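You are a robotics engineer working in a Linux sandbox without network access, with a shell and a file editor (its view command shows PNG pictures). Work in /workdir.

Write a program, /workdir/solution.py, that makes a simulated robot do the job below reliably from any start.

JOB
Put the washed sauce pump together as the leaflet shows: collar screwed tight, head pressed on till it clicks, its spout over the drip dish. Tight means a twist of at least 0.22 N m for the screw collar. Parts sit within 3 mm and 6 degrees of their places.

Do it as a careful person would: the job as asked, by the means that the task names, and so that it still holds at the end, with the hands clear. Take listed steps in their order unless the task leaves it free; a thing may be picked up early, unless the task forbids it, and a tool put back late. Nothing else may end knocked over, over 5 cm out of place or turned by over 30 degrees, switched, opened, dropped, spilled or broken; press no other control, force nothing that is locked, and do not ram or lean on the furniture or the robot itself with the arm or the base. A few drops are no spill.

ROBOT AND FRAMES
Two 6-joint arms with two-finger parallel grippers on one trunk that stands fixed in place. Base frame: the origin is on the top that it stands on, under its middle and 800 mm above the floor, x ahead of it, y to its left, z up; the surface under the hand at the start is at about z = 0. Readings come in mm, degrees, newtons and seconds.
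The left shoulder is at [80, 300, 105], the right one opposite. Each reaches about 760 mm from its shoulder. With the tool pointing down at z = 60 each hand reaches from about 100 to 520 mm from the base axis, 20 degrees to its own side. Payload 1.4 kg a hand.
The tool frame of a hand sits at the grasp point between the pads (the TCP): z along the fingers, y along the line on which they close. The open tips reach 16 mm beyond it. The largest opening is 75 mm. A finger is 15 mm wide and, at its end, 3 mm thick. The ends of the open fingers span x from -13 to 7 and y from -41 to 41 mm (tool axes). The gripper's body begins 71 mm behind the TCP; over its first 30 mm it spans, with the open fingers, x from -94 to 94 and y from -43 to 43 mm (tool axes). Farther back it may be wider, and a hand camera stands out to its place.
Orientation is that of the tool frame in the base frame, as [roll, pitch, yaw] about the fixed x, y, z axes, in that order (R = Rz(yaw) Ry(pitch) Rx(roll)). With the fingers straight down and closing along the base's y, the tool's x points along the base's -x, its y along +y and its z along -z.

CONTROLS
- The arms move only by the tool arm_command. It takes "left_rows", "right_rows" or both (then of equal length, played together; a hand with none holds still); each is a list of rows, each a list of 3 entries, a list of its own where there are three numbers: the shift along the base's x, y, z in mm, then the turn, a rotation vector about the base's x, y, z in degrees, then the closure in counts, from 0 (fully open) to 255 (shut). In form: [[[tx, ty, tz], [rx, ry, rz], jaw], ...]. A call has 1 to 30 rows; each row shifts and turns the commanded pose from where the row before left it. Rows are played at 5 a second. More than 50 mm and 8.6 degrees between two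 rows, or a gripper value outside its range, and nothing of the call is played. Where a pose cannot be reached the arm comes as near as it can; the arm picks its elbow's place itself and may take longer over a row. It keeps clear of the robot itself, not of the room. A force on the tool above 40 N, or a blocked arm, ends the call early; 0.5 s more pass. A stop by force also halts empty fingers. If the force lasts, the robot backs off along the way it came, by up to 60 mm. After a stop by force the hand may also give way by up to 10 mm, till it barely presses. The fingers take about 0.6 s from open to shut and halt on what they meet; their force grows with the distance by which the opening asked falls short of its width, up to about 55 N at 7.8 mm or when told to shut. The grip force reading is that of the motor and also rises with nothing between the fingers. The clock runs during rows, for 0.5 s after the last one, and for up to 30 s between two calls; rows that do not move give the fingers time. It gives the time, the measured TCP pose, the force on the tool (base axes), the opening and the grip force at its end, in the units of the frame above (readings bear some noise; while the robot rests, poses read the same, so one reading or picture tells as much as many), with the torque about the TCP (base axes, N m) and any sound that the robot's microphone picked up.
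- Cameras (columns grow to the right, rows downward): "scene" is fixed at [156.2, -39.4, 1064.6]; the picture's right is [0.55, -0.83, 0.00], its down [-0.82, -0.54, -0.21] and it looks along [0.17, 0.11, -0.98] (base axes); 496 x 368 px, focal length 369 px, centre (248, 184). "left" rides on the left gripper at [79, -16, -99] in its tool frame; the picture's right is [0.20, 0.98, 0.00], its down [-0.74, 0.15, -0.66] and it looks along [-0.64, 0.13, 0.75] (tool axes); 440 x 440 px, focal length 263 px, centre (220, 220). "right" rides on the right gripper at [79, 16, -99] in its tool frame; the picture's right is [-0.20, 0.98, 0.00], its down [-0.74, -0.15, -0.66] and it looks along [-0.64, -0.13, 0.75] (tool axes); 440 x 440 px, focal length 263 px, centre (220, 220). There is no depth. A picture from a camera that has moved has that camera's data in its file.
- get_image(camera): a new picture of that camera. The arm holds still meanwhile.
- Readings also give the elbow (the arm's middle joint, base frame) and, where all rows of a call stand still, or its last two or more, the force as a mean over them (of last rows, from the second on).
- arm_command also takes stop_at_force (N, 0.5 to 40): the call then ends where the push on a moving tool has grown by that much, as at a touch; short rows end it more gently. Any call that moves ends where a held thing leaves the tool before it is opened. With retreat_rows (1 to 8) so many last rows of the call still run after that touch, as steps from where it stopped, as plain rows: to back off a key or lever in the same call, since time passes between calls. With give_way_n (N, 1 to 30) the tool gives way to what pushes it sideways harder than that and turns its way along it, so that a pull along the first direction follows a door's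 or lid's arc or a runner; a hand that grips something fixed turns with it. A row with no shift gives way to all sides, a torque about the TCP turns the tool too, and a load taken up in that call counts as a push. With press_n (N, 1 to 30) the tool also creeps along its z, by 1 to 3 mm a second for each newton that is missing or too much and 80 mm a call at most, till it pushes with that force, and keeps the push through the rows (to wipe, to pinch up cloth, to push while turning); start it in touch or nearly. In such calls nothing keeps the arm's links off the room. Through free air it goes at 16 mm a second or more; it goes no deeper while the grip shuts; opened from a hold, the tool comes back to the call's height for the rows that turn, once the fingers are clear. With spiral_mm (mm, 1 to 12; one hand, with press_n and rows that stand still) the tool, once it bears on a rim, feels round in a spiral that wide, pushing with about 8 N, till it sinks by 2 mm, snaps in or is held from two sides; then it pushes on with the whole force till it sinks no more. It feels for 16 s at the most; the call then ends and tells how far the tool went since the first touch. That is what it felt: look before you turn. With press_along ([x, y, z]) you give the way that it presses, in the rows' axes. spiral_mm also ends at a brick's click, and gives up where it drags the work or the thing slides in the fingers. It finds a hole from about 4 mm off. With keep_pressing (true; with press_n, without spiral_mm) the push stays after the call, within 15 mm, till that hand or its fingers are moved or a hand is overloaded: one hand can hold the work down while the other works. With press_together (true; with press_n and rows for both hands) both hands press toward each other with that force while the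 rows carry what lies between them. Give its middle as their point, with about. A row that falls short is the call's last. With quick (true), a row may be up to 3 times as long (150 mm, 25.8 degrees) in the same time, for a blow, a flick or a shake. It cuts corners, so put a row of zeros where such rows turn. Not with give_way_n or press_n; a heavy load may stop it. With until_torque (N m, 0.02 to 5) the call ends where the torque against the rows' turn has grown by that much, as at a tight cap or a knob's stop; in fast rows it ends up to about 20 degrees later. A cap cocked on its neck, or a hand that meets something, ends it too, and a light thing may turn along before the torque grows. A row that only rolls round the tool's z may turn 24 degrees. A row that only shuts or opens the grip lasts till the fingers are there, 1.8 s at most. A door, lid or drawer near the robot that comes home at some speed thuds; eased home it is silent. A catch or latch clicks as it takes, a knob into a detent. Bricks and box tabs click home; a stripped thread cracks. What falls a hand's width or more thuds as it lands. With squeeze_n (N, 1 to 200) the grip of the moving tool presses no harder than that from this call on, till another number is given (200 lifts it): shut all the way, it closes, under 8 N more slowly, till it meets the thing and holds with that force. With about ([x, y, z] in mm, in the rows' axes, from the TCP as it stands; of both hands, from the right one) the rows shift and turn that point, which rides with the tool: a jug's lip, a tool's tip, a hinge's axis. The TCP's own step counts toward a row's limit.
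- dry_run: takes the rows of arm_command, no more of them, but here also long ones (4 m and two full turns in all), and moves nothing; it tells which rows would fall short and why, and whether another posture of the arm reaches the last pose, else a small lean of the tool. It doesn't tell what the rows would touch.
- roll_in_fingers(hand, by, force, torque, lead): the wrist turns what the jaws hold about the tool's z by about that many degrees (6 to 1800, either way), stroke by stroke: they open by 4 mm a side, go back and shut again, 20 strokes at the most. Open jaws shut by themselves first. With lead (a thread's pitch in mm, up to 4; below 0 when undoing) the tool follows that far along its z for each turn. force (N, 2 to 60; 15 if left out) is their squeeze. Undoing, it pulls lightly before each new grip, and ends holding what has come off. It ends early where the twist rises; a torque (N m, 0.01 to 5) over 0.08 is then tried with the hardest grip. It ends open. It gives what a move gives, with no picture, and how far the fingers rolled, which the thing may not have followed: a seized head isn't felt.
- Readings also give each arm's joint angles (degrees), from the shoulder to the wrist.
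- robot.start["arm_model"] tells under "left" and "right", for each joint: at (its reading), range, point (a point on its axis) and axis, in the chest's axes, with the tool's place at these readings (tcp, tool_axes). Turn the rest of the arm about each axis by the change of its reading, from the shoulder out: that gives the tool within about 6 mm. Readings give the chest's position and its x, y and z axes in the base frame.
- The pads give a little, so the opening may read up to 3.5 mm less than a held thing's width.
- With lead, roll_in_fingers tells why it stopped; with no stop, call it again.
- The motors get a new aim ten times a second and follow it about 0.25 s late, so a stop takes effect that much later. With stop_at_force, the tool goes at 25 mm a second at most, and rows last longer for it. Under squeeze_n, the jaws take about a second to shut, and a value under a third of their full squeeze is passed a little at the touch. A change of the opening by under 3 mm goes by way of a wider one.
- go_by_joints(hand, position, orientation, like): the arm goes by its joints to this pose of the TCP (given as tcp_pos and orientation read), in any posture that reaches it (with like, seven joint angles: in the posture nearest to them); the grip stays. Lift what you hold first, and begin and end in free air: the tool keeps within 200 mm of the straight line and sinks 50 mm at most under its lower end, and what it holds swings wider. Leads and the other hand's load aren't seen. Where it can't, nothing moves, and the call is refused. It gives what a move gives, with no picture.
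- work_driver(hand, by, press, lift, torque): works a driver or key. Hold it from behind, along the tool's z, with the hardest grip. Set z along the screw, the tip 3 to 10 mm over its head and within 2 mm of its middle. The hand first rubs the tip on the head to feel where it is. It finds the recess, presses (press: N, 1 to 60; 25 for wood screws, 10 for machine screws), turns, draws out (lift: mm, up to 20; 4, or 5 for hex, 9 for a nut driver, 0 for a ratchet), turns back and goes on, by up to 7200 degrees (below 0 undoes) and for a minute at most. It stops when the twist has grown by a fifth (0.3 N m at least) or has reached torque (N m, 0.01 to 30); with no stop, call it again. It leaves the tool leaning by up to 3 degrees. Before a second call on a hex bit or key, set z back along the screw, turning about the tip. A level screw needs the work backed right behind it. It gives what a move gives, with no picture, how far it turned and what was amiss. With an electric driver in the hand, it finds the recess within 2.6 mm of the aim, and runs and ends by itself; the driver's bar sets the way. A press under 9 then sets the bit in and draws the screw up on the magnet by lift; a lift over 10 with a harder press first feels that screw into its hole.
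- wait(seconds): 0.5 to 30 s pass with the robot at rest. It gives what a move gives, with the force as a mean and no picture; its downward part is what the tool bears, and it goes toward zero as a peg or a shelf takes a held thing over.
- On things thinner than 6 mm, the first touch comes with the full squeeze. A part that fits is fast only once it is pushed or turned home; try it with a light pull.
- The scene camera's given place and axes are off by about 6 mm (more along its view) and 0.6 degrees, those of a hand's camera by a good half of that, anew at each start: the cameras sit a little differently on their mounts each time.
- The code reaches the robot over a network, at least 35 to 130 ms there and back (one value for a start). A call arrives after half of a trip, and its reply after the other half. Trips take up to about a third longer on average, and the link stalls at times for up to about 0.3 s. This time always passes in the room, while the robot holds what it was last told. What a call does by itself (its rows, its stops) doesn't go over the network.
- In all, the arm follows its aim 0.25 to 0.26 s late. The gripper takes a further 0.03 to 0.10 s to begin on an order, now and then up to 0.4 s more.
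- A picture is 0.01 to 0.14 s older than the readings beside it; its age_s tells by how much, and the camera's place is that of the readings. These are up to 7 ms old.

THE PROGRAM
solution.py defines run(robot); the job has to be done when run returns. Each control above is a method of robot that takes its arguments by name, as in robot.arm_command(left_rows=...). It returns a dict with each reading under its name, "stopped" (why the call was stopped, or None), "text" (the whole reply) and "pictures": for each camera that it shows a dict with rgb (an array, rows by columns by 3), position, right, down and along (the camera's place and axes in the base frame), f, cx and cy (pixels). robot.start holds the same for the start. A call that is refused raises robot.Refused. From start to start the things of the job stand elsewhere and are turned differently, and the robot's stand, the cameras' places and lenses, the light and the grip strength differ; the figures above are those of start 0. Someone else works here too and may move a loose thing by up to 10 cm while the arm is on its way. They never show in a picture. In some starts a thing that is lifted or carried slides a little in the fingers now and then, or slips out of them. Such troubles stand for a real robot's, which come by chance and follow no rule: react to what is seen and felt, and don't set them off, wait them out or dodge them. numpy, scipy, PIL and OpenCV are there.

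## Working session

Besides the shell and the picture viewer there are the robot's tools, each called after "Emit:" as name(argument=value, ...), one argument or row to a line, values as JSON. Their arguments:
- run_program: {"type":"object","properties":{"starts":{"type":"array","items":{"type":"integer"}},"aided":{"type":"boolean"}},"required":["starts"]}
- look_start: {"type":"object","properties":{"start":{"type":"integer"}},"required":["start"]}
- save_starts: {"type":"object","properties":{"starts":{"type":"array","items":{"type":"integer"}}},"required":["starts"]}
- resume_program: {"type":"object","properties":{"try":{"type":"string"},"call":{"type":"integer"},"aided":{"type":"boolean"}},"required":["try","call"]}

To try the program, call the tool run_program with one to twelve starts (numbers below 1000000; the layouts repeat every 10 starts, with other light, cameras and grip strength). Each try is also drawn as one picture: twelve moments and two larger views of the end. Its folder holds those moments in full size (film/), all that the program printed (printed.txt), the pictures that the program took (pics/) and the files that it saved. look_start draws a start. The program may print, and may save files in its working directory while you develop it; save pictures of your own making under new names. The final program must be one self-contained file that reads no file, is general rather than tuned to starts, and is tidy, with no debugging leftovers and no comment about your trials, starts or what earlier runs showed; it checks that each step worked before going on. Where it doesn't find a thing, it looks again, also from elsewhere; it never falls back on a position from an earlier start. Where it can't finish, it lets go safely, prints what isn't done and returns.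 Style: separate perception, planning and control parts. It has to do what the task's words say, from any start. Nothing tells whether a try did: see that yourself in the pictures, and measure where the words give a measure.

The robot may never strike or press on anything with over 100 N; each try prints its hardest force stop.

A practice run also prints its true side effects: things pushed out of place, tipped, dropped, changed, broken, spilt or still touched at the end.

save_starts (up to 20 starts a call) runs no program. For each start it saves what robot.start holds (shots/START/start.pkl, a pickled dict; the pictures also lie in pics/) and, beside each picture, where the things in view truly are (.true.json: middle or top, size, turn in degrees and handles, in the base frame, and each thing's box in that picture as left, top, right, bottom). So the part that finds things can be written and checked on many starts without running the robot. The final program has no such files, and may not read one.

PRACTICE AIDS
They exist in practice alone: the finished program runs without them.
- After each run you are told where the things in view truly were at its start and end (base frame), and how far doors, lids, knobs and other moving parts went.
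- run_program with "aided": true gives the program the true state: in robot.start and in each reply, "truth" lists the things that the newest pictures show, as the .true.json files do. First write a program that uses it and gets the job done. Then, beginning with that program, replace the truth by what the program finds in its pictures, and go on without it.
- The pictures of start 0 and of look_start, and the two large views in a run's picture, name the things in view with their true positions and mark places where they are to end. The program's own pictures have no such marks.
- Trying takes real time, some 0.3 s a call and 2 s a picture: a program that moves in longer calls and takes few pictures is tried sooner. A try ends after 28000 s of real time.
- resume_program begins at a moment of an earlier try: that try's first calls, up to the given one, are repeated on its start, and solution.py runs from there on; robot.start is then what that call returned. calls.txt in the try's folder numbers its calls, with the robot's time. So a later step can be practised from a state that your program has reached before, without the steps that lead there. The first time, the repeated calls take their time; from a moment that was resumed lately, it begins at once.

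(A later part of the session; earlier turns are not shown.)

```bash
cd /workdir; cat > dev/kin.py <<'E'
import numpy as np
from scipy.spatial.transform import Rotation as Rot
BASE={'left':np.array([60.,300,105]),'right':np.array([60.,-300,105])}
MIRROR={'left':np.array([-1,1,1,1,1,-1.]),'right':np.array([1,1,1,1,-1,1.])}
def rx(a):c,s=np.cos(a),np.sin(a);return np.array([[1,0,0],[0,c,-s],[0,s,c]])
def ry(a):c,s=np.cos(a),np.sin(a);return np.array([[c,0,s],[0,1,0],[-s,0,c]])
def rz(a):c,s=np.cos(a),np.sin(a);return np.array([[c,-s,0],[s,c,0],[0,0,1]])
ZERO=np.array([0,0,90,0,90,0.])
LO=np.array([-148,-88,2,-88,2,-118.]);HI=np.array([173,118,175,88,178,118.])
def toq(hand,j): return np.radians((np.array(j)[[0,1,3,4,5,6]]-ZERO)*MIRROR[hand])
def toj(hand,q): return np.degrees(q)*MIRROR[hand]+ZERO
def fk(hand,q):
    R=rz(q[0]);p=BASE[hand]+R@[20,0,0]
    R=R@ry(q[1]);p=p+R@[0,0,264]
    R=R@ry(q[2]);p=p+R@[245,0,60]
    R=R@ry(q[3]);p=p+R@[74,0,0]
    R=R@rz(q[4])@rx(q[5]);p=p+R@[166.25,0,-44]
    return p,R@ry(np.pi/2)
def ik(hand,p,R):
    W=p-R@[44,0,166.25]-BASE[hand]
    a=np.arctan2(W[1],W[0]);r=np.hypot(W[0],W[1])-20
    M=rz(-a)@R@ry(-np.pi/2)
    q5=np.arcsin(M[1,0]);phi=np.arctan2(-M[2,0],M[0,0]);q6=np.arctan2(-M[1,2],M[1,1])
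    x=r-74*np.cos(phi);z=W[2]+74*np.sin(phi)
    L1,L2=264,np.hypot(245,60);D=np.hypot(x,z)
    c=(D*D-L1*L1-L2*L2)/(2*L1*L2)
    if abs(c)>1:return None,-99
    b=np.arccos(c)
    q2=np.arctan2(x,z)-np.arctan2(L2*np.sin(b),L1+L2*np.cos(b));q3=b-np.arctan2(245,60)
    q=np.array([a,q2,q3,phi-q2-q3,q5,q6]);j=toj(hand,q)
    return q,min((j-LO).min(),(HI-j).min(),np.degrees(b)-15)
def tool(yaw,tilt):
    # tilt>0: the gripper leans to the camera's far side (camera on top)
    return rz(np.radians(yaw))@ry(np.pi)@ry(np.radians(tilt))
if __name__=='__main__':
    import pickle
    d=pickle.load(open('shots/0/start.pkl','rb'))
    for h in BASE:
        q=toq(h,d[h+'_joint angles']);p,R=fk(h,q);print(p,d[h+'_tcp_pos'],Rot.from_matrix(R).as_euler('xyz',degrees=True),d[h+'_orientation'],ik(h,p,R)[0]-q)
    for t in (0,30): print(t,tool(0,t)@[79,0,-99],tool(0,t)[:,2])
    for (r,z) in ((230,180),(300,180),(370,180),(230,260),(300,260),(370,260),(450,260),(520,260),(590,260),(450,70),(520,70),(600,70),(680,70)):
        print('r',r,'z',z)
        for t in (-45,-30,-20,-10,0,10,20,30,45):
            print('  %4d'%t,''.join((lambda m:'#' if m>8 else '+' if m>2 else '.')(ik('right',BASE['right']*[1,1,0]+[r,0,z],tool(y,t))[1]) for y in range(-180,181,10)))
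E
python3 dev/kin.py > dev/v/reach.txt; head -4 dev/v/reach.txt; tail -n +5 dev/v/reach.txt | pr -3 -t -w 150 -l 50
```

```text
[397.6172999  296.67863879 109.48673251] [397.5, 296.8, 109.7] [-179.811354     -1.3016958  -179.89987398] [-179.8, -1.3, -179.9] [-7.02563008e-17 -5.55111512e-17  2.22044605e-16 -2.22044605e-16
 -1.30104261e-18 -6.93889390e-17]
[ 397.59099697 -297.34485497  118.0417426 ] [397.8, -297.1, 117.9] [179.81467201  -2.10134505 179.89973327] [179.8, -2.1, 179.9] [-3.12250226e-17  0.00000000e+00  1.66533454e-16 -2.22044605e-16
 -1.30104261e-18 -3.20923843e-17]
0 [-79.	  0.  99.] [ 1.2246468e-16  0.0000000e+00    -30 ..............++#####++..............	    	10 .....................................
30 [-18.9160069	   0.	      125.23651497] [-0.5    -20 .....................................	    	20 .....................................
r 230 z 180					     -10 .....................................	    	30 .....................................
   -45 ............#############............	       0 .....................................	    	45 .....................................
   -30 ...........+#############+...........	      10 .....................................	    r 450 z 70
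   -20 ...........++###########++...........	      20 .....................................	       -45 ..........#################..........
   -10 ...........+++++#####+++++...........	      30 .....................................	       -30 .........+#################+.........
     0 .....................................	      45 .....#.........................#.....	       -20 .........+#################+.........
    10 .....++.......................++.....	  r 370 z 260					       -10 .......++###################++.......
    20 .....+++.....................+++.....	     -45 .............###########.............	    	 0 ......+###+++...........+++###+......
    30 ....+#++.....................++#+....	     -30 ...............+#####+...............	    	10 ......+###+...............+###+......
    45 ....##+.......................+##....	     -20 .....................................	    	20 ......###+.................+###......
r 300 z 180					     -10 .....................................	    	30 ......###+.................+###......
   -45 ...........+#############+...........	       0 .....................................	    	45 ......###...................###......
   -30 ...........+#############+...........	      10 .....................................	    r 520 z 70
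   -20 ...........+#############+...........	      20 .....................................	       -45 ...........###############...........
   -10 ...........++++++###++++++...........	      30 .....+.........................+.....	       -30 ............#############............
     0 .....................................	      45 .....++.......................++.....	       -20 ...............+#####+...............
    10 ......++.....................++......	  r 450 z 260					       -10 .....................................
    20 .....+#++...................++#+.....	     -45 .............+#########+.............	    	 0 .....................................
    30 .....##++...................++##.....	     -30 .....................................	    	10 ......+.......................+......
    45 .....###.....................###.....	     -20 .....................................	    	20 ......++.....................++......
r 370 z 180					     -10 .....................................	    	30 ......##.....................##......
   -45 ...........###############...........	       0 .....................................	    	45 ......##.....................##......
   -30 ...........+#############+...........	      10 .....................................	    r 600 z 70
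   -20 ............+###########+............	      20 .....................................	       -45 ..............#########..............
   -10 ................+++++................	      30 .....................................	       -30 .....................................
     0 .....................................	      45 ......+.......................+......	       -20 .....................................
    10 ......+.......................+......	  r 520 z 260					       -10 .....................................
    20 ......#+.....................+#......	     -45 .................+++.................	    	 0 .....................................
    30 .....+##.....................##+.....	     -30 .....................................	    	10 .....................................
    45 .....+##.....................##+.....	     -20 .....................................	    	20 .....................................
r 230 z 260					     -10 .....................................	    	30 .....................................
   -45 ..............#########..............	       0 .....................................	    	45 .....................................
   -30 ...............++###++...............	      10 .....................................	    r 680 z 70
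   -20 .....................................	      20 .....................................	       -45 .....................................
   -10 .....................................	      30 .....................................	       -30 .....................................
     0 .....................................	      45 .....................................	       -20 .....................................
    10 .....................................	  r 590 z 260					       -10 .....................................
    20 .....................................	     -45 .....................................	    	 0 .....................................
    30 .....................................	     -30 .....................................	    	10 .....................................
    45 ....+...........................+....	     -20 .....................................	    	20 .....................................
r 300 z 260					     -10 .....................................	    	30 .....................................
   -45 .............###########.............	       0 .....................................	    	45 .....................................
```

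```bash
cd /workdir; cat > dev/exp_base.py <<'E'
import pickle
class Rec:
    def __init__(s,robot):
        s.r=robot;s.log=[('start',{},robot.start)];s.last=robot.start
        s.cmd={h:s.pose(h) for h in BASE};s.jaw={h:0 for h in BASE}
    def pose(s,h):
        return np.array(s.last[h+'_tcp_pos']),Rot.from_euler('xyz',s.last[h+'_orientation'],degrees=True).as_matrix()
    def call(s,name,**k):
        o=getattr(s.r,name)(**k);s.log.append((name,k,o))
        if 'left_tcp_pos' in o:s.last=o
        return o
    def rows(s,h,poses):
        p0,R0=s.cmd[h];out=[]
        for p,R in poses:
            d=p-p0;w=Rot.from_matrix(R@R0.T).as_rotvec(degrees=True)
            n=int(max(1,np.ceil(max(np.linalg.norm(d)/30,np.linalg.norm(w)/7))))
            out+=[[(d/n).tolist(),(w/n).tolist(),s.jaw[h]]]*n;p0,R0=p,R
        s.cmd[h]=(p0,R0);return out
    def go(s,h,p,R,joint=True,**k):
        p=np.array(p,float);q1,m=ik(h,p,R)
        if m<0: print('unreachable',h,p,m);return None
        if joint:
            q0,_=ik(h,*s.cmd[h]);n=int(np.ceil(np.abs(q1-q0).max()/0.08))+1
            poses=[fk(h,q0+(q1-q0)*t) for t in np.linspace(0,1,n+1)[1:]]
        else: poses=[(p,R)]
        rows=s.rows(h,poses)
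        for i in range(0,len(rows),30):
            o=s.call('arm_command',**{h+'_rows':rows[i:i+30]},**k)
            if o['stopped']:print('STOP',o['text']);break
        pm,Rm=s.pose(h)
        print(h,p.round(1),'err',(pm-p).round(1),Rot.from_matrix(Rm@R.T).as_rotvec(degrees=True).round(1),'dq',np.degrees(toq(h,o[h+'_joint angles'])-q1).round(1),'F',o[h+'_wrist_force'],'t',o['t'],list(o['pictures']))
        return o
    def save(s,name='log.pkl'): pickle.dump(s.log,open(name,'wb'))
E
cat > dev/exp1.py <<'E'
def run(robot):
    r=Rec(robot)
    o=r.call('arm_command',left_rows=[[[0,0,0],[0,0,0],0]]*3);print(o['text']);print(list(o))
    for h in BASE:
        p,R=r.cmd[h]; r.go(h,p+[0,0,50],R,joint=False); r.go(h,p+[0,0,110],tool(0,-25),joint=False)
    o=r.call('get_image',camera='scene');print(o['text']);print(list(o))
    for p,y,t in (([480,200,260],-10,-35),([500,130,260],-10,-35),([500,130,200],-10,-25),([420,130,200],-25,-20),([300,130,200],-35,-15),([280,100,160],-40,0),([280,180,150],-30,0),([360,170,150],-20,0),([330,50,170],-45,-10),([300,200,220],-25,-25),([300,330,220],0,-25)):
        if r.go('left',p,tool(y,t)): r.call('get_image',camera='left')
    for p,y,t in (([500,-130,270],10,-35),([520,-30,260],10,-35),([530,-20,200],10,-25),([400,-130,230],20,-25),([250,-150,230],35,-25),([230,-160,260],45,-45),([300,-110,220],95,-45),([300,-190,220],0,-25),([300,-130,200],160,30),([300,-330,220],0,-25)):
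        if r.go('right',p,tool(y,t)): r.call('get_image',camera='right')
    r.save()
E
cat > dev/mk.sh <<'E'
cd /workdir; (sed '/^if __name__/,$d' dev/kin.py; cat dev/exp_base.py dev/$1) > solution.py
E
bash dev/mk.sh exp1.py
```

```text
(no output)
```

Emit:
run_program(
  starts=[8],
  aided=true,
)

```text
start 8: the program ran to its end; ended at 52 s after 37 calls; force stops 0; side effects: none; picture: runs/003_start8/film.png
truly, at the start (base frame, mm): sauce pump stand middle [255.0, -137.0, 98.0], turned -88.0 degrees; pump lid middle [377.0, 163.0, 69.0], turned -151.0 degrees; pump barrel middle [438.0, -104.0, 92.0], turned 124.0 degrees; return spring middle [265.0, 278.0, 68.0], turned 178.0 degrees; piston middle [458.0, -32.0, 86.0], turned 66.0 degrees; drip dish middle [202.0, 150.0, 64.0], turned -90.0 degrees; screw collar middle [194.0, 254.0, 58.0], turned 56.0 degrees; pump head middle [270.0, 155.0, 80.0], turned 0.0 degrees; tongs middle [457.0, 339.0, 63.0], turned -2.0 degrees; bun bottom middle [321.0, -367.0, 28.0]; kitchen timer middle [240.0, 350.0, 65.0], turned -65.0 degrees; tomato slice middle [345.0, -480.0, 22.0]; bun bottom middle [218.0, -368.0, 28.0]; part-fried beef patty middle [597.0, -378.0, 68.0]; pump drying board middle [292.0, 90.0, 66.0], turned -90.0 degrees; bamboo board middle [276.0, -530.0, 10.0], turned -85.0 degrees
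truly, at the end (base frame, mm): sauce pump stand middle [255.0, -137.0, 98.0], turned -88.0 degrees; pump lid middle [377.0, 163.0, 69.0], turned -151.0 degrees; pump barrel middle [438.0, -104.0, 92.0], turned 124.0 degrees; return spring middle [265.0, 278.0, 68.0], turned 178.0 degrees; piston middle [458.0, -32.0, 86.0], turned 66.0 degrees; drip dish middle [202.0, 150.0, 64.0], turned -90.0 degrees; screw collar middle [194.0, 254.0, 58.0], turned 56.0 degrees; pump head middle [270.0, 155.0, 80.0], turned 0.0 degrees; dial middle [240.0, 350.0, 96.0], turned to 0.0 degrees (shut 0.0, open 355.0); kitchen timer middle [240.0, 350.0, 65.0], turned -65.0 degrees; bun bottom middle [321.0, -367.0, 28.0]; bun bottom middle [218.0, -368.0, 28.0]; tongs middle [457.0, 339.0, 63.0], turned -2.0 degrees; tomato slice middle [345.0, -480.0, 22.0]; tomato slice middle [210.0, -494.0, 22.0]; bamboo board middle [276.0, -530.0, 10.0], turned -85.0 degrees
truly, parts that move: dial turns from 0 (shut) to 355 (open) degrees: 0 at the start, 0 to 0 on the way, 0 at the end
[-1.4, 0.2, -2.8] t 2.5 []
unreachable right [ 398.8 -297.2  177.5] -8.146509106114209
right [ 398.8 -297.2  237.5] err [-0.4  0.4 -0.1] [-0.   0.3  0.1] dq [ 0.1  0.2 -0.3  0.4  0.  -0.1] F [-2.2, -0.4, -3.3] t 3.9 []
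taken
['stopped', 'text', 'taken', 'truth', 'pictures']
left [480. 200. 260.] err [-0.3 -0.4 -0.1] [ 0.1 -0.   0.1] dq [-0.1 -0.   0.  -0.1  0.1 -0.1] F [-5.5, 2.4, -5.4] t 5.7 []
unreachable left [500. 130. 260.] -12.470620460536626
unreachable left [500. 130. 200.] -1.818986934369935
left [420. 130. 200.] err [-0.1  2.1  1.7] [-0.1 -0.4  0.4] dq [ 0.2 -0.5  0.4 -0.2  0.2 -0.2] F [3.6, -2.1, 2.7] t 7.2 []
left [300. 130. 200.] err [1.  0.9 0.4] [-0.2  0.1  0.2] dq [ 0.3  0.1 -0.2  0.1 -0.2  0. ] F [1.8, -1.5, 1.4] t 9.2 []
left [280. 100. 160.] err [-1.8  0.   1. ] [-0.1 -0.2  0. ] dq [-0.2 -0.4  0.3  0.   0.1 -0.2] F [-2.3, 4.1, -2.7] t 10.6 []
left [280. 180. 150.] err [-0.5 -0.4  0. ] [ 0.3  0.4 -0.1] dq [-0.2  0.4 -0.4  0.5  0.1 -0.1] F [1.9, -1.7, 2.1] t 12.2 []
left [360. 170. 150.] err [-1.1 -1.5  1.6] [ 0.  -0.2 -0.4] dq [-0.4 -0.3 -0.1  0.1  0.1  0. ] F [-2.9, 1.0, -1.4] t 14.0 []
left [330.  50. 170.] err [-2.1  2.3  1.3] [0.1 0.4 0.4] dq [ 0.2 -0.4  0.2  0.5 -0.1 -0.3] F [-0.3, 2.4, -1.0] t 15.9 []
left [300. 200. 220.] err [-0.7  0.   0.8] [ 0.   0.  -0.2] dq [ 0.   0.  -0.2  0.2 -0.2  0.2] F [0.7, -0.8, 1.9] t 18.3 []
left [300. 330. 220.] err [ 0.4 -0.7  0.8] [ 0.1 -0.3  0. ] dq [-0.2 -0.2  0.1 -0.2  0.2 -0.3] F [0.6, -0.2, 1.4] t 20.5 []
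unreachable right [ 500. -130.  270.] -99
unreachable right [520. -30. 260.] -99
unreachable right [530. -20. 200.] -99
right [ 400. -130.  230.] err [-0.6 -1.3  0. ] [0.1 0.2 0.2] dq [-0.2 -0.2  0.2  0.1  0.4 -0.4] F [-2.4, -2.4, -3.2] t 22.5 []
right [ 250. -150.  230.] err [1.  1.6 1.7] [ 0.2 -0.2  0.2] dq [ 0.   0.3 -0.5 -0.   0.1 -0.1] F [3.5, 0.3, 3.9] t 24.9 []
right [ 230. -160.  260.] err [-0.3  0.8  1.4] [-0.2  0.2  0.2] dq [ 0.3  0.5 -0.7  0.5 -0.1  0. ] F [-0.6, -0.1, 2.4] t 26.7 []
right [ 300. -110.  220.] err [-0.8  0.5  0.2] [-0.2  0.1 -0. ] dq [ 0.2 -0.1 -0.   0.1 -0.3  0.3] F [2.0, 0.3, 0.6] t 30.2 []
right [ 300. -190.  220.] err [ 2.1 -0.4 -0.9] [0.2 0.1 0.3] dq [-0.5  0.3  0.1 -0.4  0.5 -0.7] F [1.4, 0.8, 1.8] t 35.0 []
right [ 300. -130.  200.] err [0.8 0.2 0.9] [ 0.4 -0.2 -0.3] dq [-0.2  0.  -0.2 -0.2  0.   0.2] F [-0.3, -0.9, -0.4] t 41.5 []
right [ 300. -330.  220.] err [-0.5 -0.7 -2.5] [-0.4  0.6  0.1] dq [ 0.1  0.2  0.3  0.  -0.4 -0.2] F [0.6, -1.1, -0.6] t 51.5 []
```

```bash
cd /workdir; ls runs/003_start8 runs/003_start8/pics | tr '\n' ' '; head -c 1500 runs/003_start8/printed.txt; cat > dev/mont.py <<'E'
import cv2,sys,numpy as np
def mont(ims,cols,out,scale=1,labels=None):
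    o=[]
    for i,im in enumerate(ims):
        if isinstance(im,str): im=cv2.imread(im)
        if scale!=1: im=cv2.resize(im,None,fx=scale,fy=scale,interpolation=cv2.INTER_CUBIC if scale>1 else cv2.INTER_AREA)
        im=np.ascontiguousarray(im).copy()
        if labels: cv2.putText(im,str(labels[i]),(3,14),0,0.45,(255,0,255),1,cv2.LINE_AA)
        o.append(im)
    H=max(i.shape[0] for i in o);W=max(i.shape[1] for i in o)
    o=[cv2.copyMakeBorder(i,0,H-i.shape[0],0,W-i.shape[1],0) for i in o]
    while len(o)%cols:o.append(np.zeros_like(o[0]))
    cv2.imwrite(out,np.vstack([np.hstack(o[i:i+cols]) for i in range(0,len(o),cols)]))
if __name__=='__main__':
    f=sys.argv[3:];mont(f,int(sys.argv[1]),'/workdir/dev/v/a.png',float(sys.argv[2]),[x.split('/')[-1][:-4] for x in f])
E
python3 dev/mont.py 4 1 $(ls runs/003_start8/pics/*left.png | tail -9) $(ls runs/003_start8/pics/*right.png | tail -7)
```

```text
runs/003_start8: calls.txt film film.png log.pkl pics printed.txt solution.py  runs/003_start8/pics: 000_left.json 000_left.png 000_right.json 000_right.png 000_scene.json 000_scene.png 004_scene.json 004_scene.png 006_left.json 006_left.png 008_left.json 008_left.png 011_left.json 011_left.png 013_left.json 013_left.png 015_left.json 015_left.png 017_left.json 017_left.png 020_left.json 020_left.png 022_left.json 022_left.png 024_left.json 024_left.png 027_right.json 027_right.png 029_right.json 029_right.png 031_right.json 031_right.png 034_right.json 034_right.png 036_right.json 036_right.png 039_right.json 039_right.png 043_right.json 043_right.png t: 1.2
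left_tcp_pos: [397.3, 296.3, 125.7]
left_orientation: [-179.8, -1.4, 180.0]
left_wrist_force: [-0.3, 0.7, 0.7]
left_mean force: [-0.18, -0.23, -0.01]
left_wrist_torque: [0.03, 0.03, 0.0]
left_finger_gap: 75.1
left_finger_force: 0.0
left_joint angles: [0.4, 26.1, 0.0, 72.5, 82.8, 89.8, 0.5]
left_elbow: [194.5, 299.3, 342.6]
right_tcp_pos: [398.8, -297.0, 127.5]
right_orientation: [179.9, -1.1, 179.9]
right_wrist_force: [0.1, 0.2, 0.2]
right_mean force: [0.09, 0.07, -0.09]
right_wrist_torque: [0.01, -0.01, 0.0]
right_finger_gap: 75.0
right_finger_force: 0.0
right_joint angles: [0.4, 26.3, 0.0, 71.8, 83.1, 89.9, 0.4]
right_elbow: [196.9, -298.0, 340.5]
left joints allow a turn about the tool's z of: [120.0, -120.0]
chest position: [0.0, 0.0, 104.9]
chest axes: [[1.0, 0.0, 0.0], [0.0, 1.0, 0.0], [0.0, 0.0, 1.0]]
['stopped', 'text', 't', 'left_tcp_pos', 'left_orientation', 'left_wrist_force', 'left_mean force', 'left_wrist_torque', 'left_finger_gap', 'left_finger_force', 'left_joint angles', 'left_elbow', 'right_tcp_pos', 'right_orientation', 'right_wrist_force', 'right_mean force', 'right_wrist_torque', 'right_finger_gap', 'right_finger_force', 'right_joint angles', 'right_elbow', "left joints allow a turn about the tool's z of", 'chest position', 'chest axes', 'truth', 'pictures']
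unreachable left [397.3 296.6 175.7] -7.8006055071472815
left [397.3 296.6 235.7] err [ 1.   0.7 -1.8] [-0.2  0.6  0. ] dq [ 0.2  0.6 -0.5  0.4 -0.2  0.1] F [-1.4, 0.2, -2.8] t 2.5 []
unreachabl
```

View /workdir/dev/v/a.png

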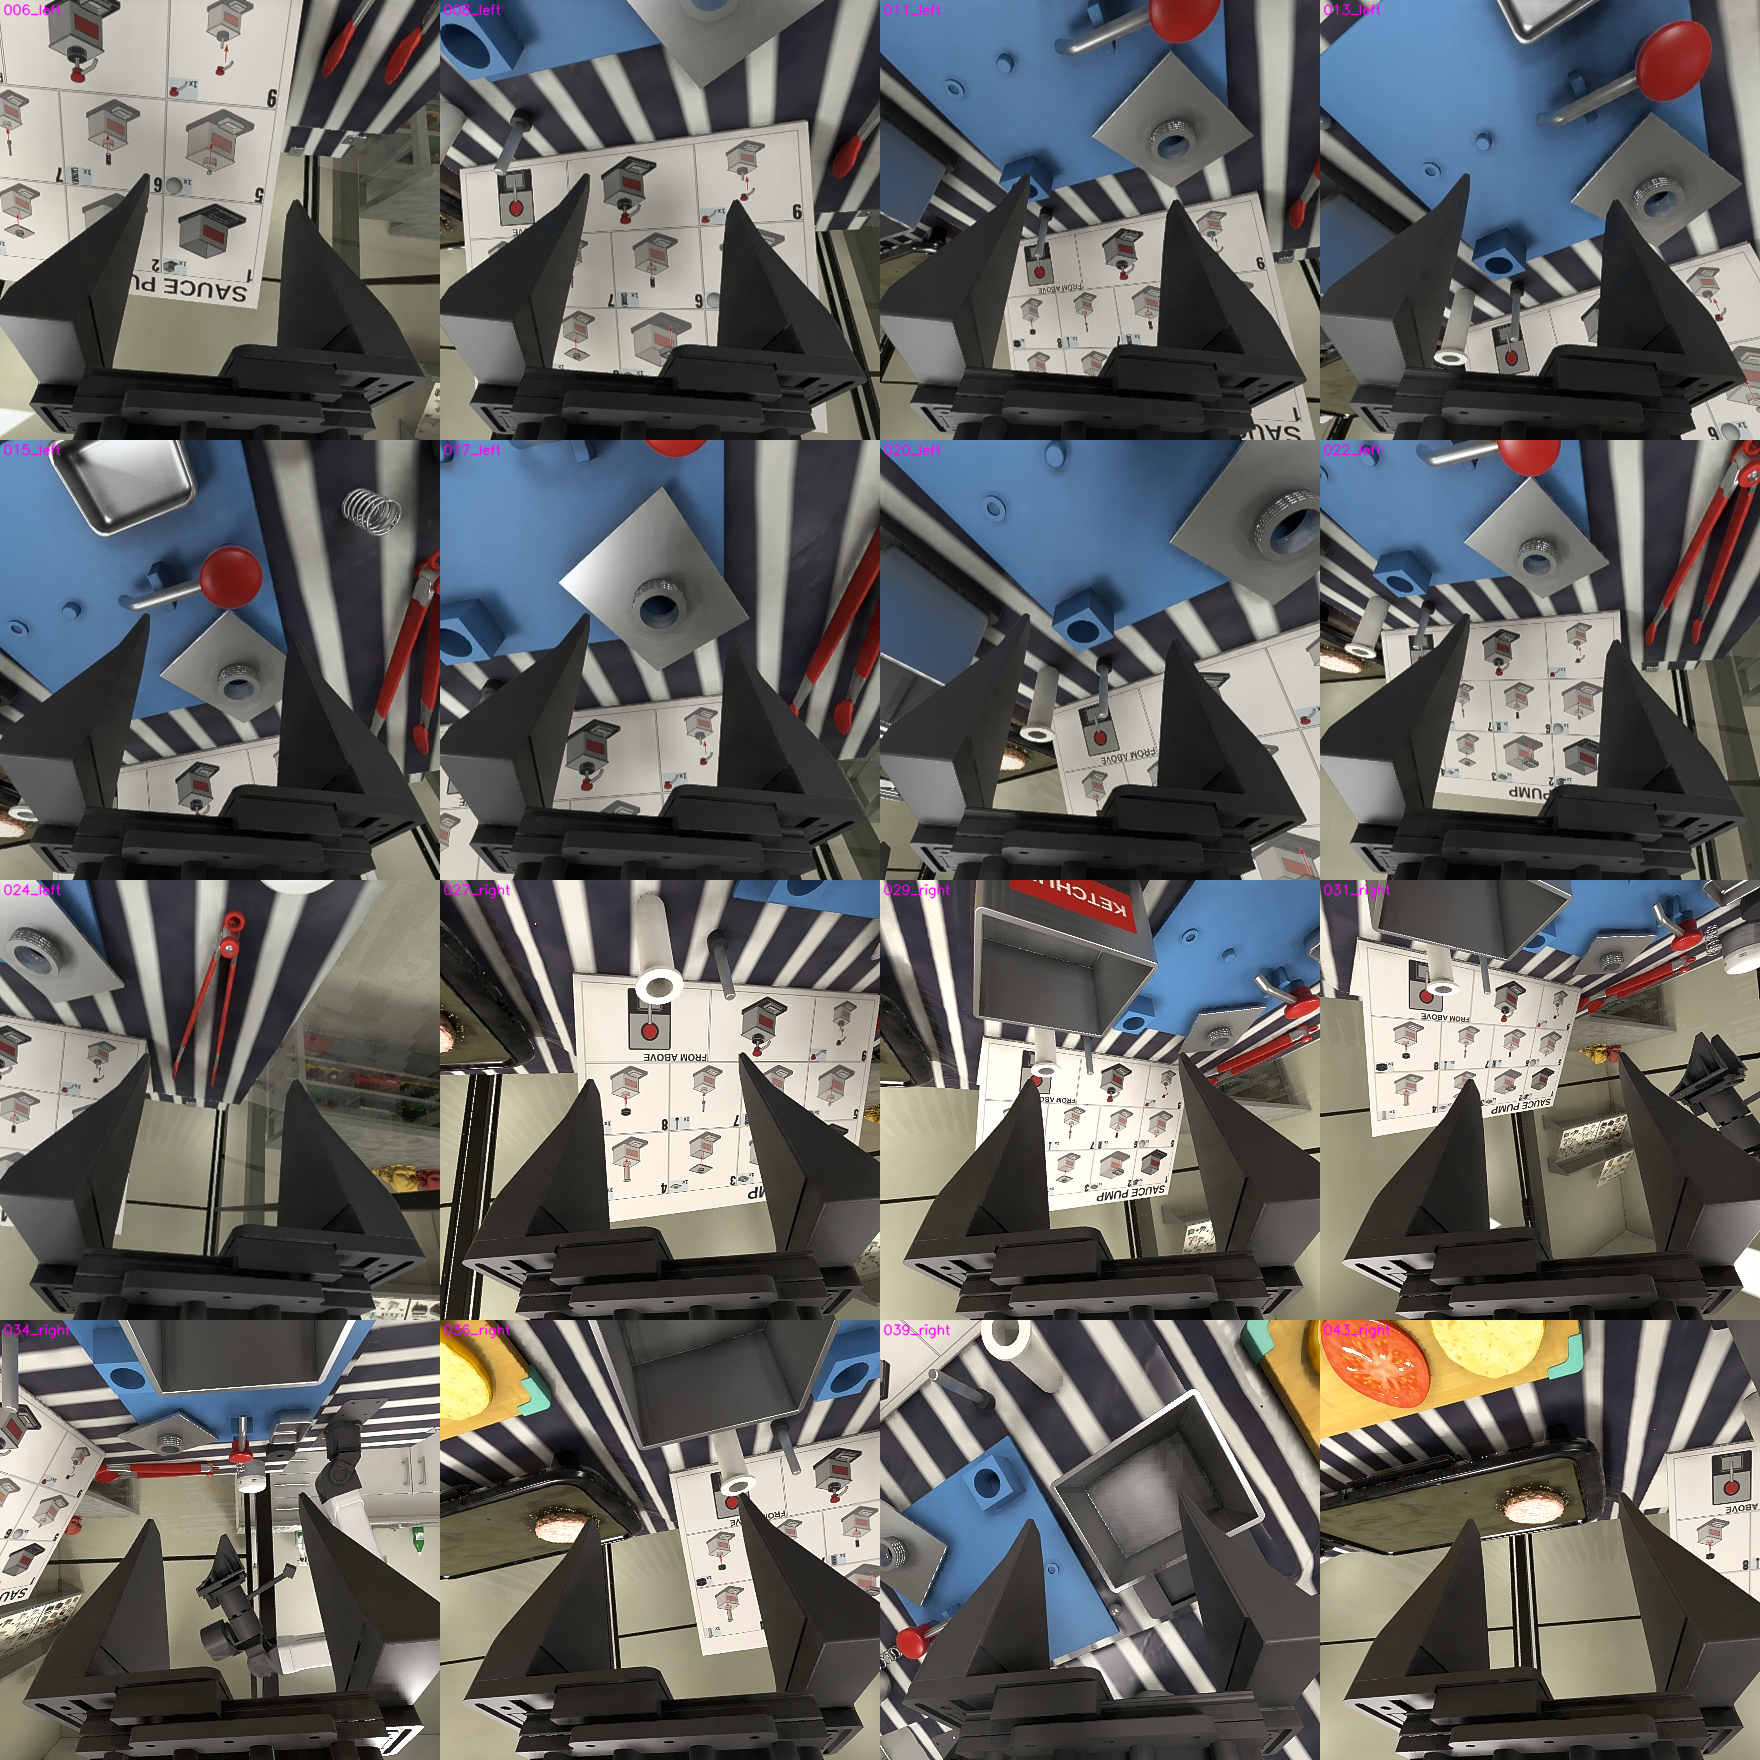

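```bash
cd /workdir; python3 -c "
import cv2,sys
sys.path.insert(0,'dev')
from mont import mont
P='runs/003_start8/pics/'
a=cv2.imread(P+'006_left.png')[0:310,0:310][::-1,::-1]
b=cv2.imread(P+'027_right.png')[60:370,130:440][::-1,::-1]
c=cv2.imread(P+'008_left.png')[100:410,0:310][::-1,::-1]
mont([a,b],2,'dev/v/a.png',3)
"
```

```text
(no output)
```

View /workdir/dev/v/a.png

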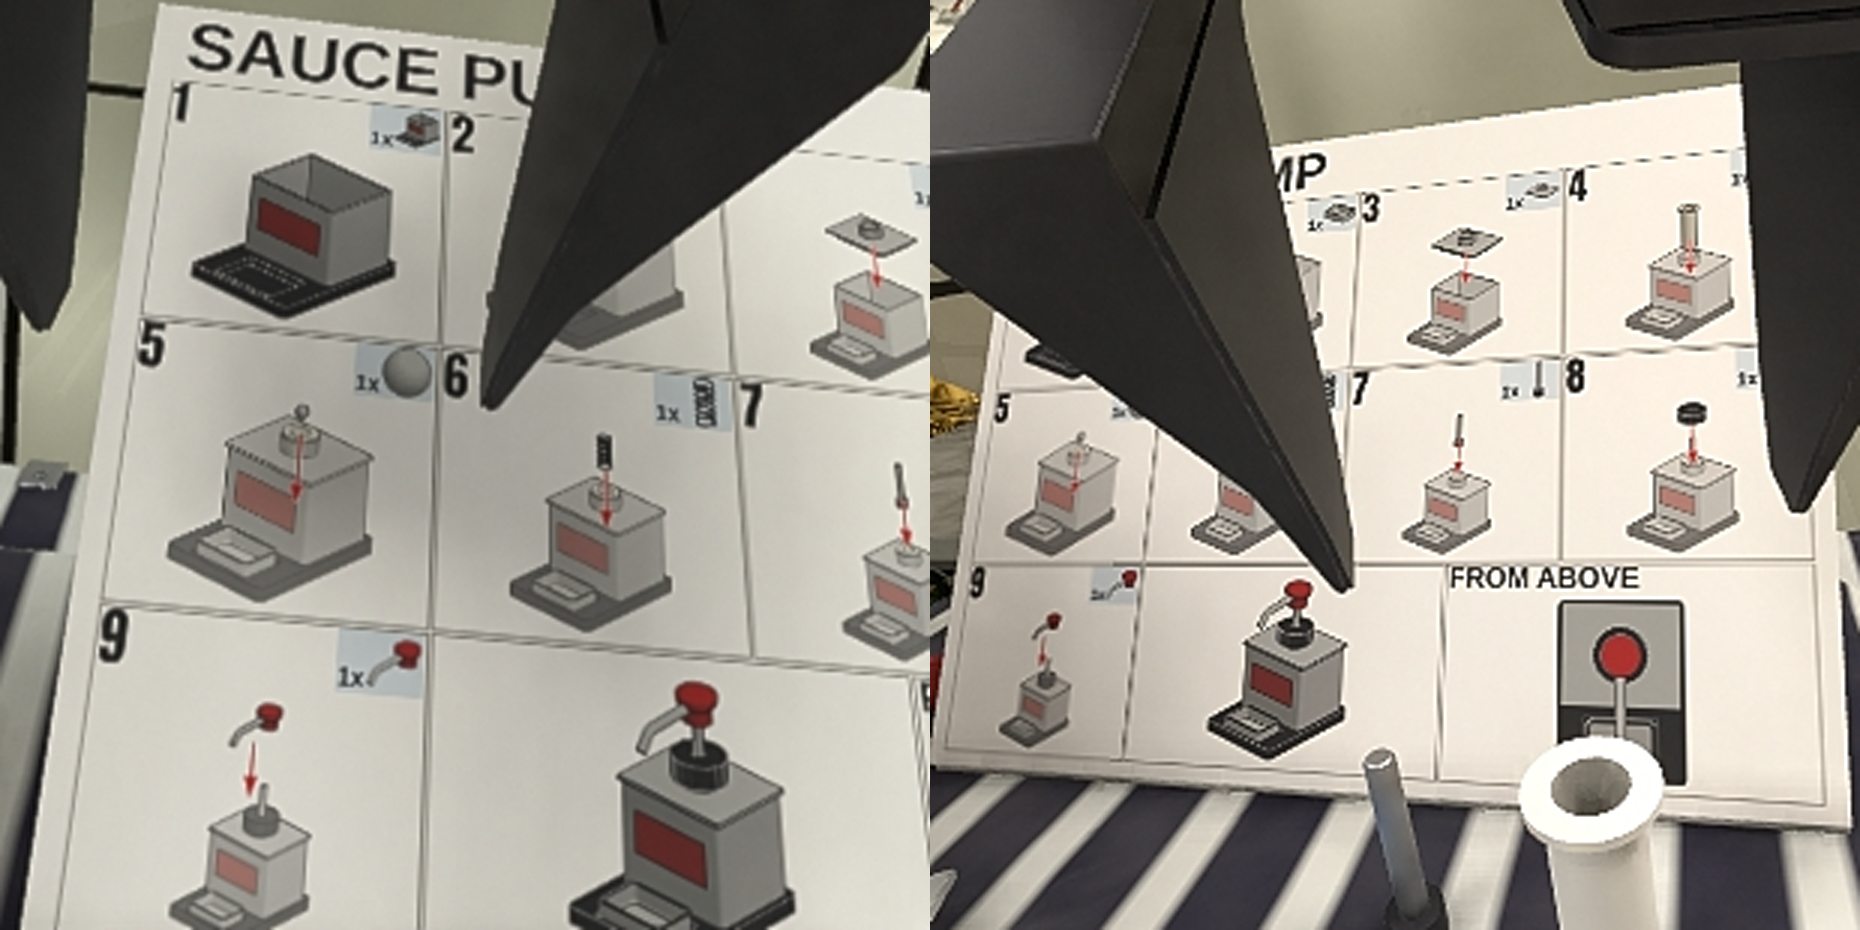

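```bash
cd /workdir; cat > dev/exp2.py <<'E'
def run(robot):
    r=Rec(robot);rng=np.random.default_rng(int(robot.start['pictures']['scene']['f']*10))
    T={x['name']:np.array(x['centre']) for x in robot.start['truth']}
    names=[n for n in ['sauce pump stand','sauce pump stand','pump drying board','pump lid','pump barrel','return spring','piston','drip dish','screw collar','pump head'] if n in T]
    for h in BASE:
        p,R=r.cmd[h]; r.go(h,p+[0,0,30],R,joint=False); r.go(h,p+[0,0,110],tool(0,-25),joint=False)
    home={'left':([280,400,260],tool(20,-35)),'right':([280,-400,260],tool(-20,-35))}
    for h in BASE: r.go(h,*home[h])
    r.call('get_image',camera='scene')
    for h in BASE:
        C=np.array([79,-16 if h=='left' else 16,-99.])
        def safe(q):
            p,R=fk(h,q);pts=np.array([[0,41,16],[0,-41,16],C,C+[20,0,20],[-90,45,-71],[-90,-45,-71],[30,50,-71],[30,-50,-71]])@R.T+p
            return pts[:,2].min()>165 and pts[:,0].max()<520 and pts[:,0].min()>110 and (pts[:,1]*(1 if h=='left' else -1)).min()>-210
        views=[]
        while len(views)<36:
            n=names[len(views)%len(names)]
            for k in range(3000):
                R=rz(rng.uniform(-np.pi,np.pi))@ry(np.pi)@ry(np.radians(rng.uniform(-45,50)))@rx(np.radians(rng.normal()*10))
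                d=R@Rot.from_rotvec([rng.normal()*.15,rng.uniform(-.55,-.1),0]).apply([-.642,0,.755])
                p=T[n]-d*rng.uniform(130,260+k/10)-R@C
                q,m=ik(h,p,R)
                if m>5 and safe(q): views.append(q);break
            else: names.append(names.pop(len(views)%len(names)));views.append(None)
        views=[v for v in views if v is not None]
        qh=ik(h,*home[h])[0];q=qh;i=0
        while views:
            k=int(np.argmin([np.abs(v-q).max() for v in views]));v=views.pop(k)
            if not all(safe(q+(v-q)*t) for t in np.linspace(0,1,20)):
                if not all(safe(qh+(w-qh)*t) for t in np.linspace(0,1,20) for w in(q,v)): continue
                r.go(h,*fk(h,qh))
            r.go(h,*fk(h,v));r.call('get_image',camera=h);q=v;i+=1
            if i%12==3:
                for s in (1,-1):
                    r.go(h,*fk(h,v+s*np.radians([2,-2,2,2,4,4])));r.go(h,*fk(h,v));r.call('get_image',camera=h)
        r.go(h,*home[h])
        for j in (0,90,170,255):
            r.call('arm_command',**{h+'_rows':[[[0,0,0],[0,0,0],j]]*3});r.call('get_image',camera=h)
    r.save()
E
bash dev/mk.sh exp2.py
```

```text
(no output)
```

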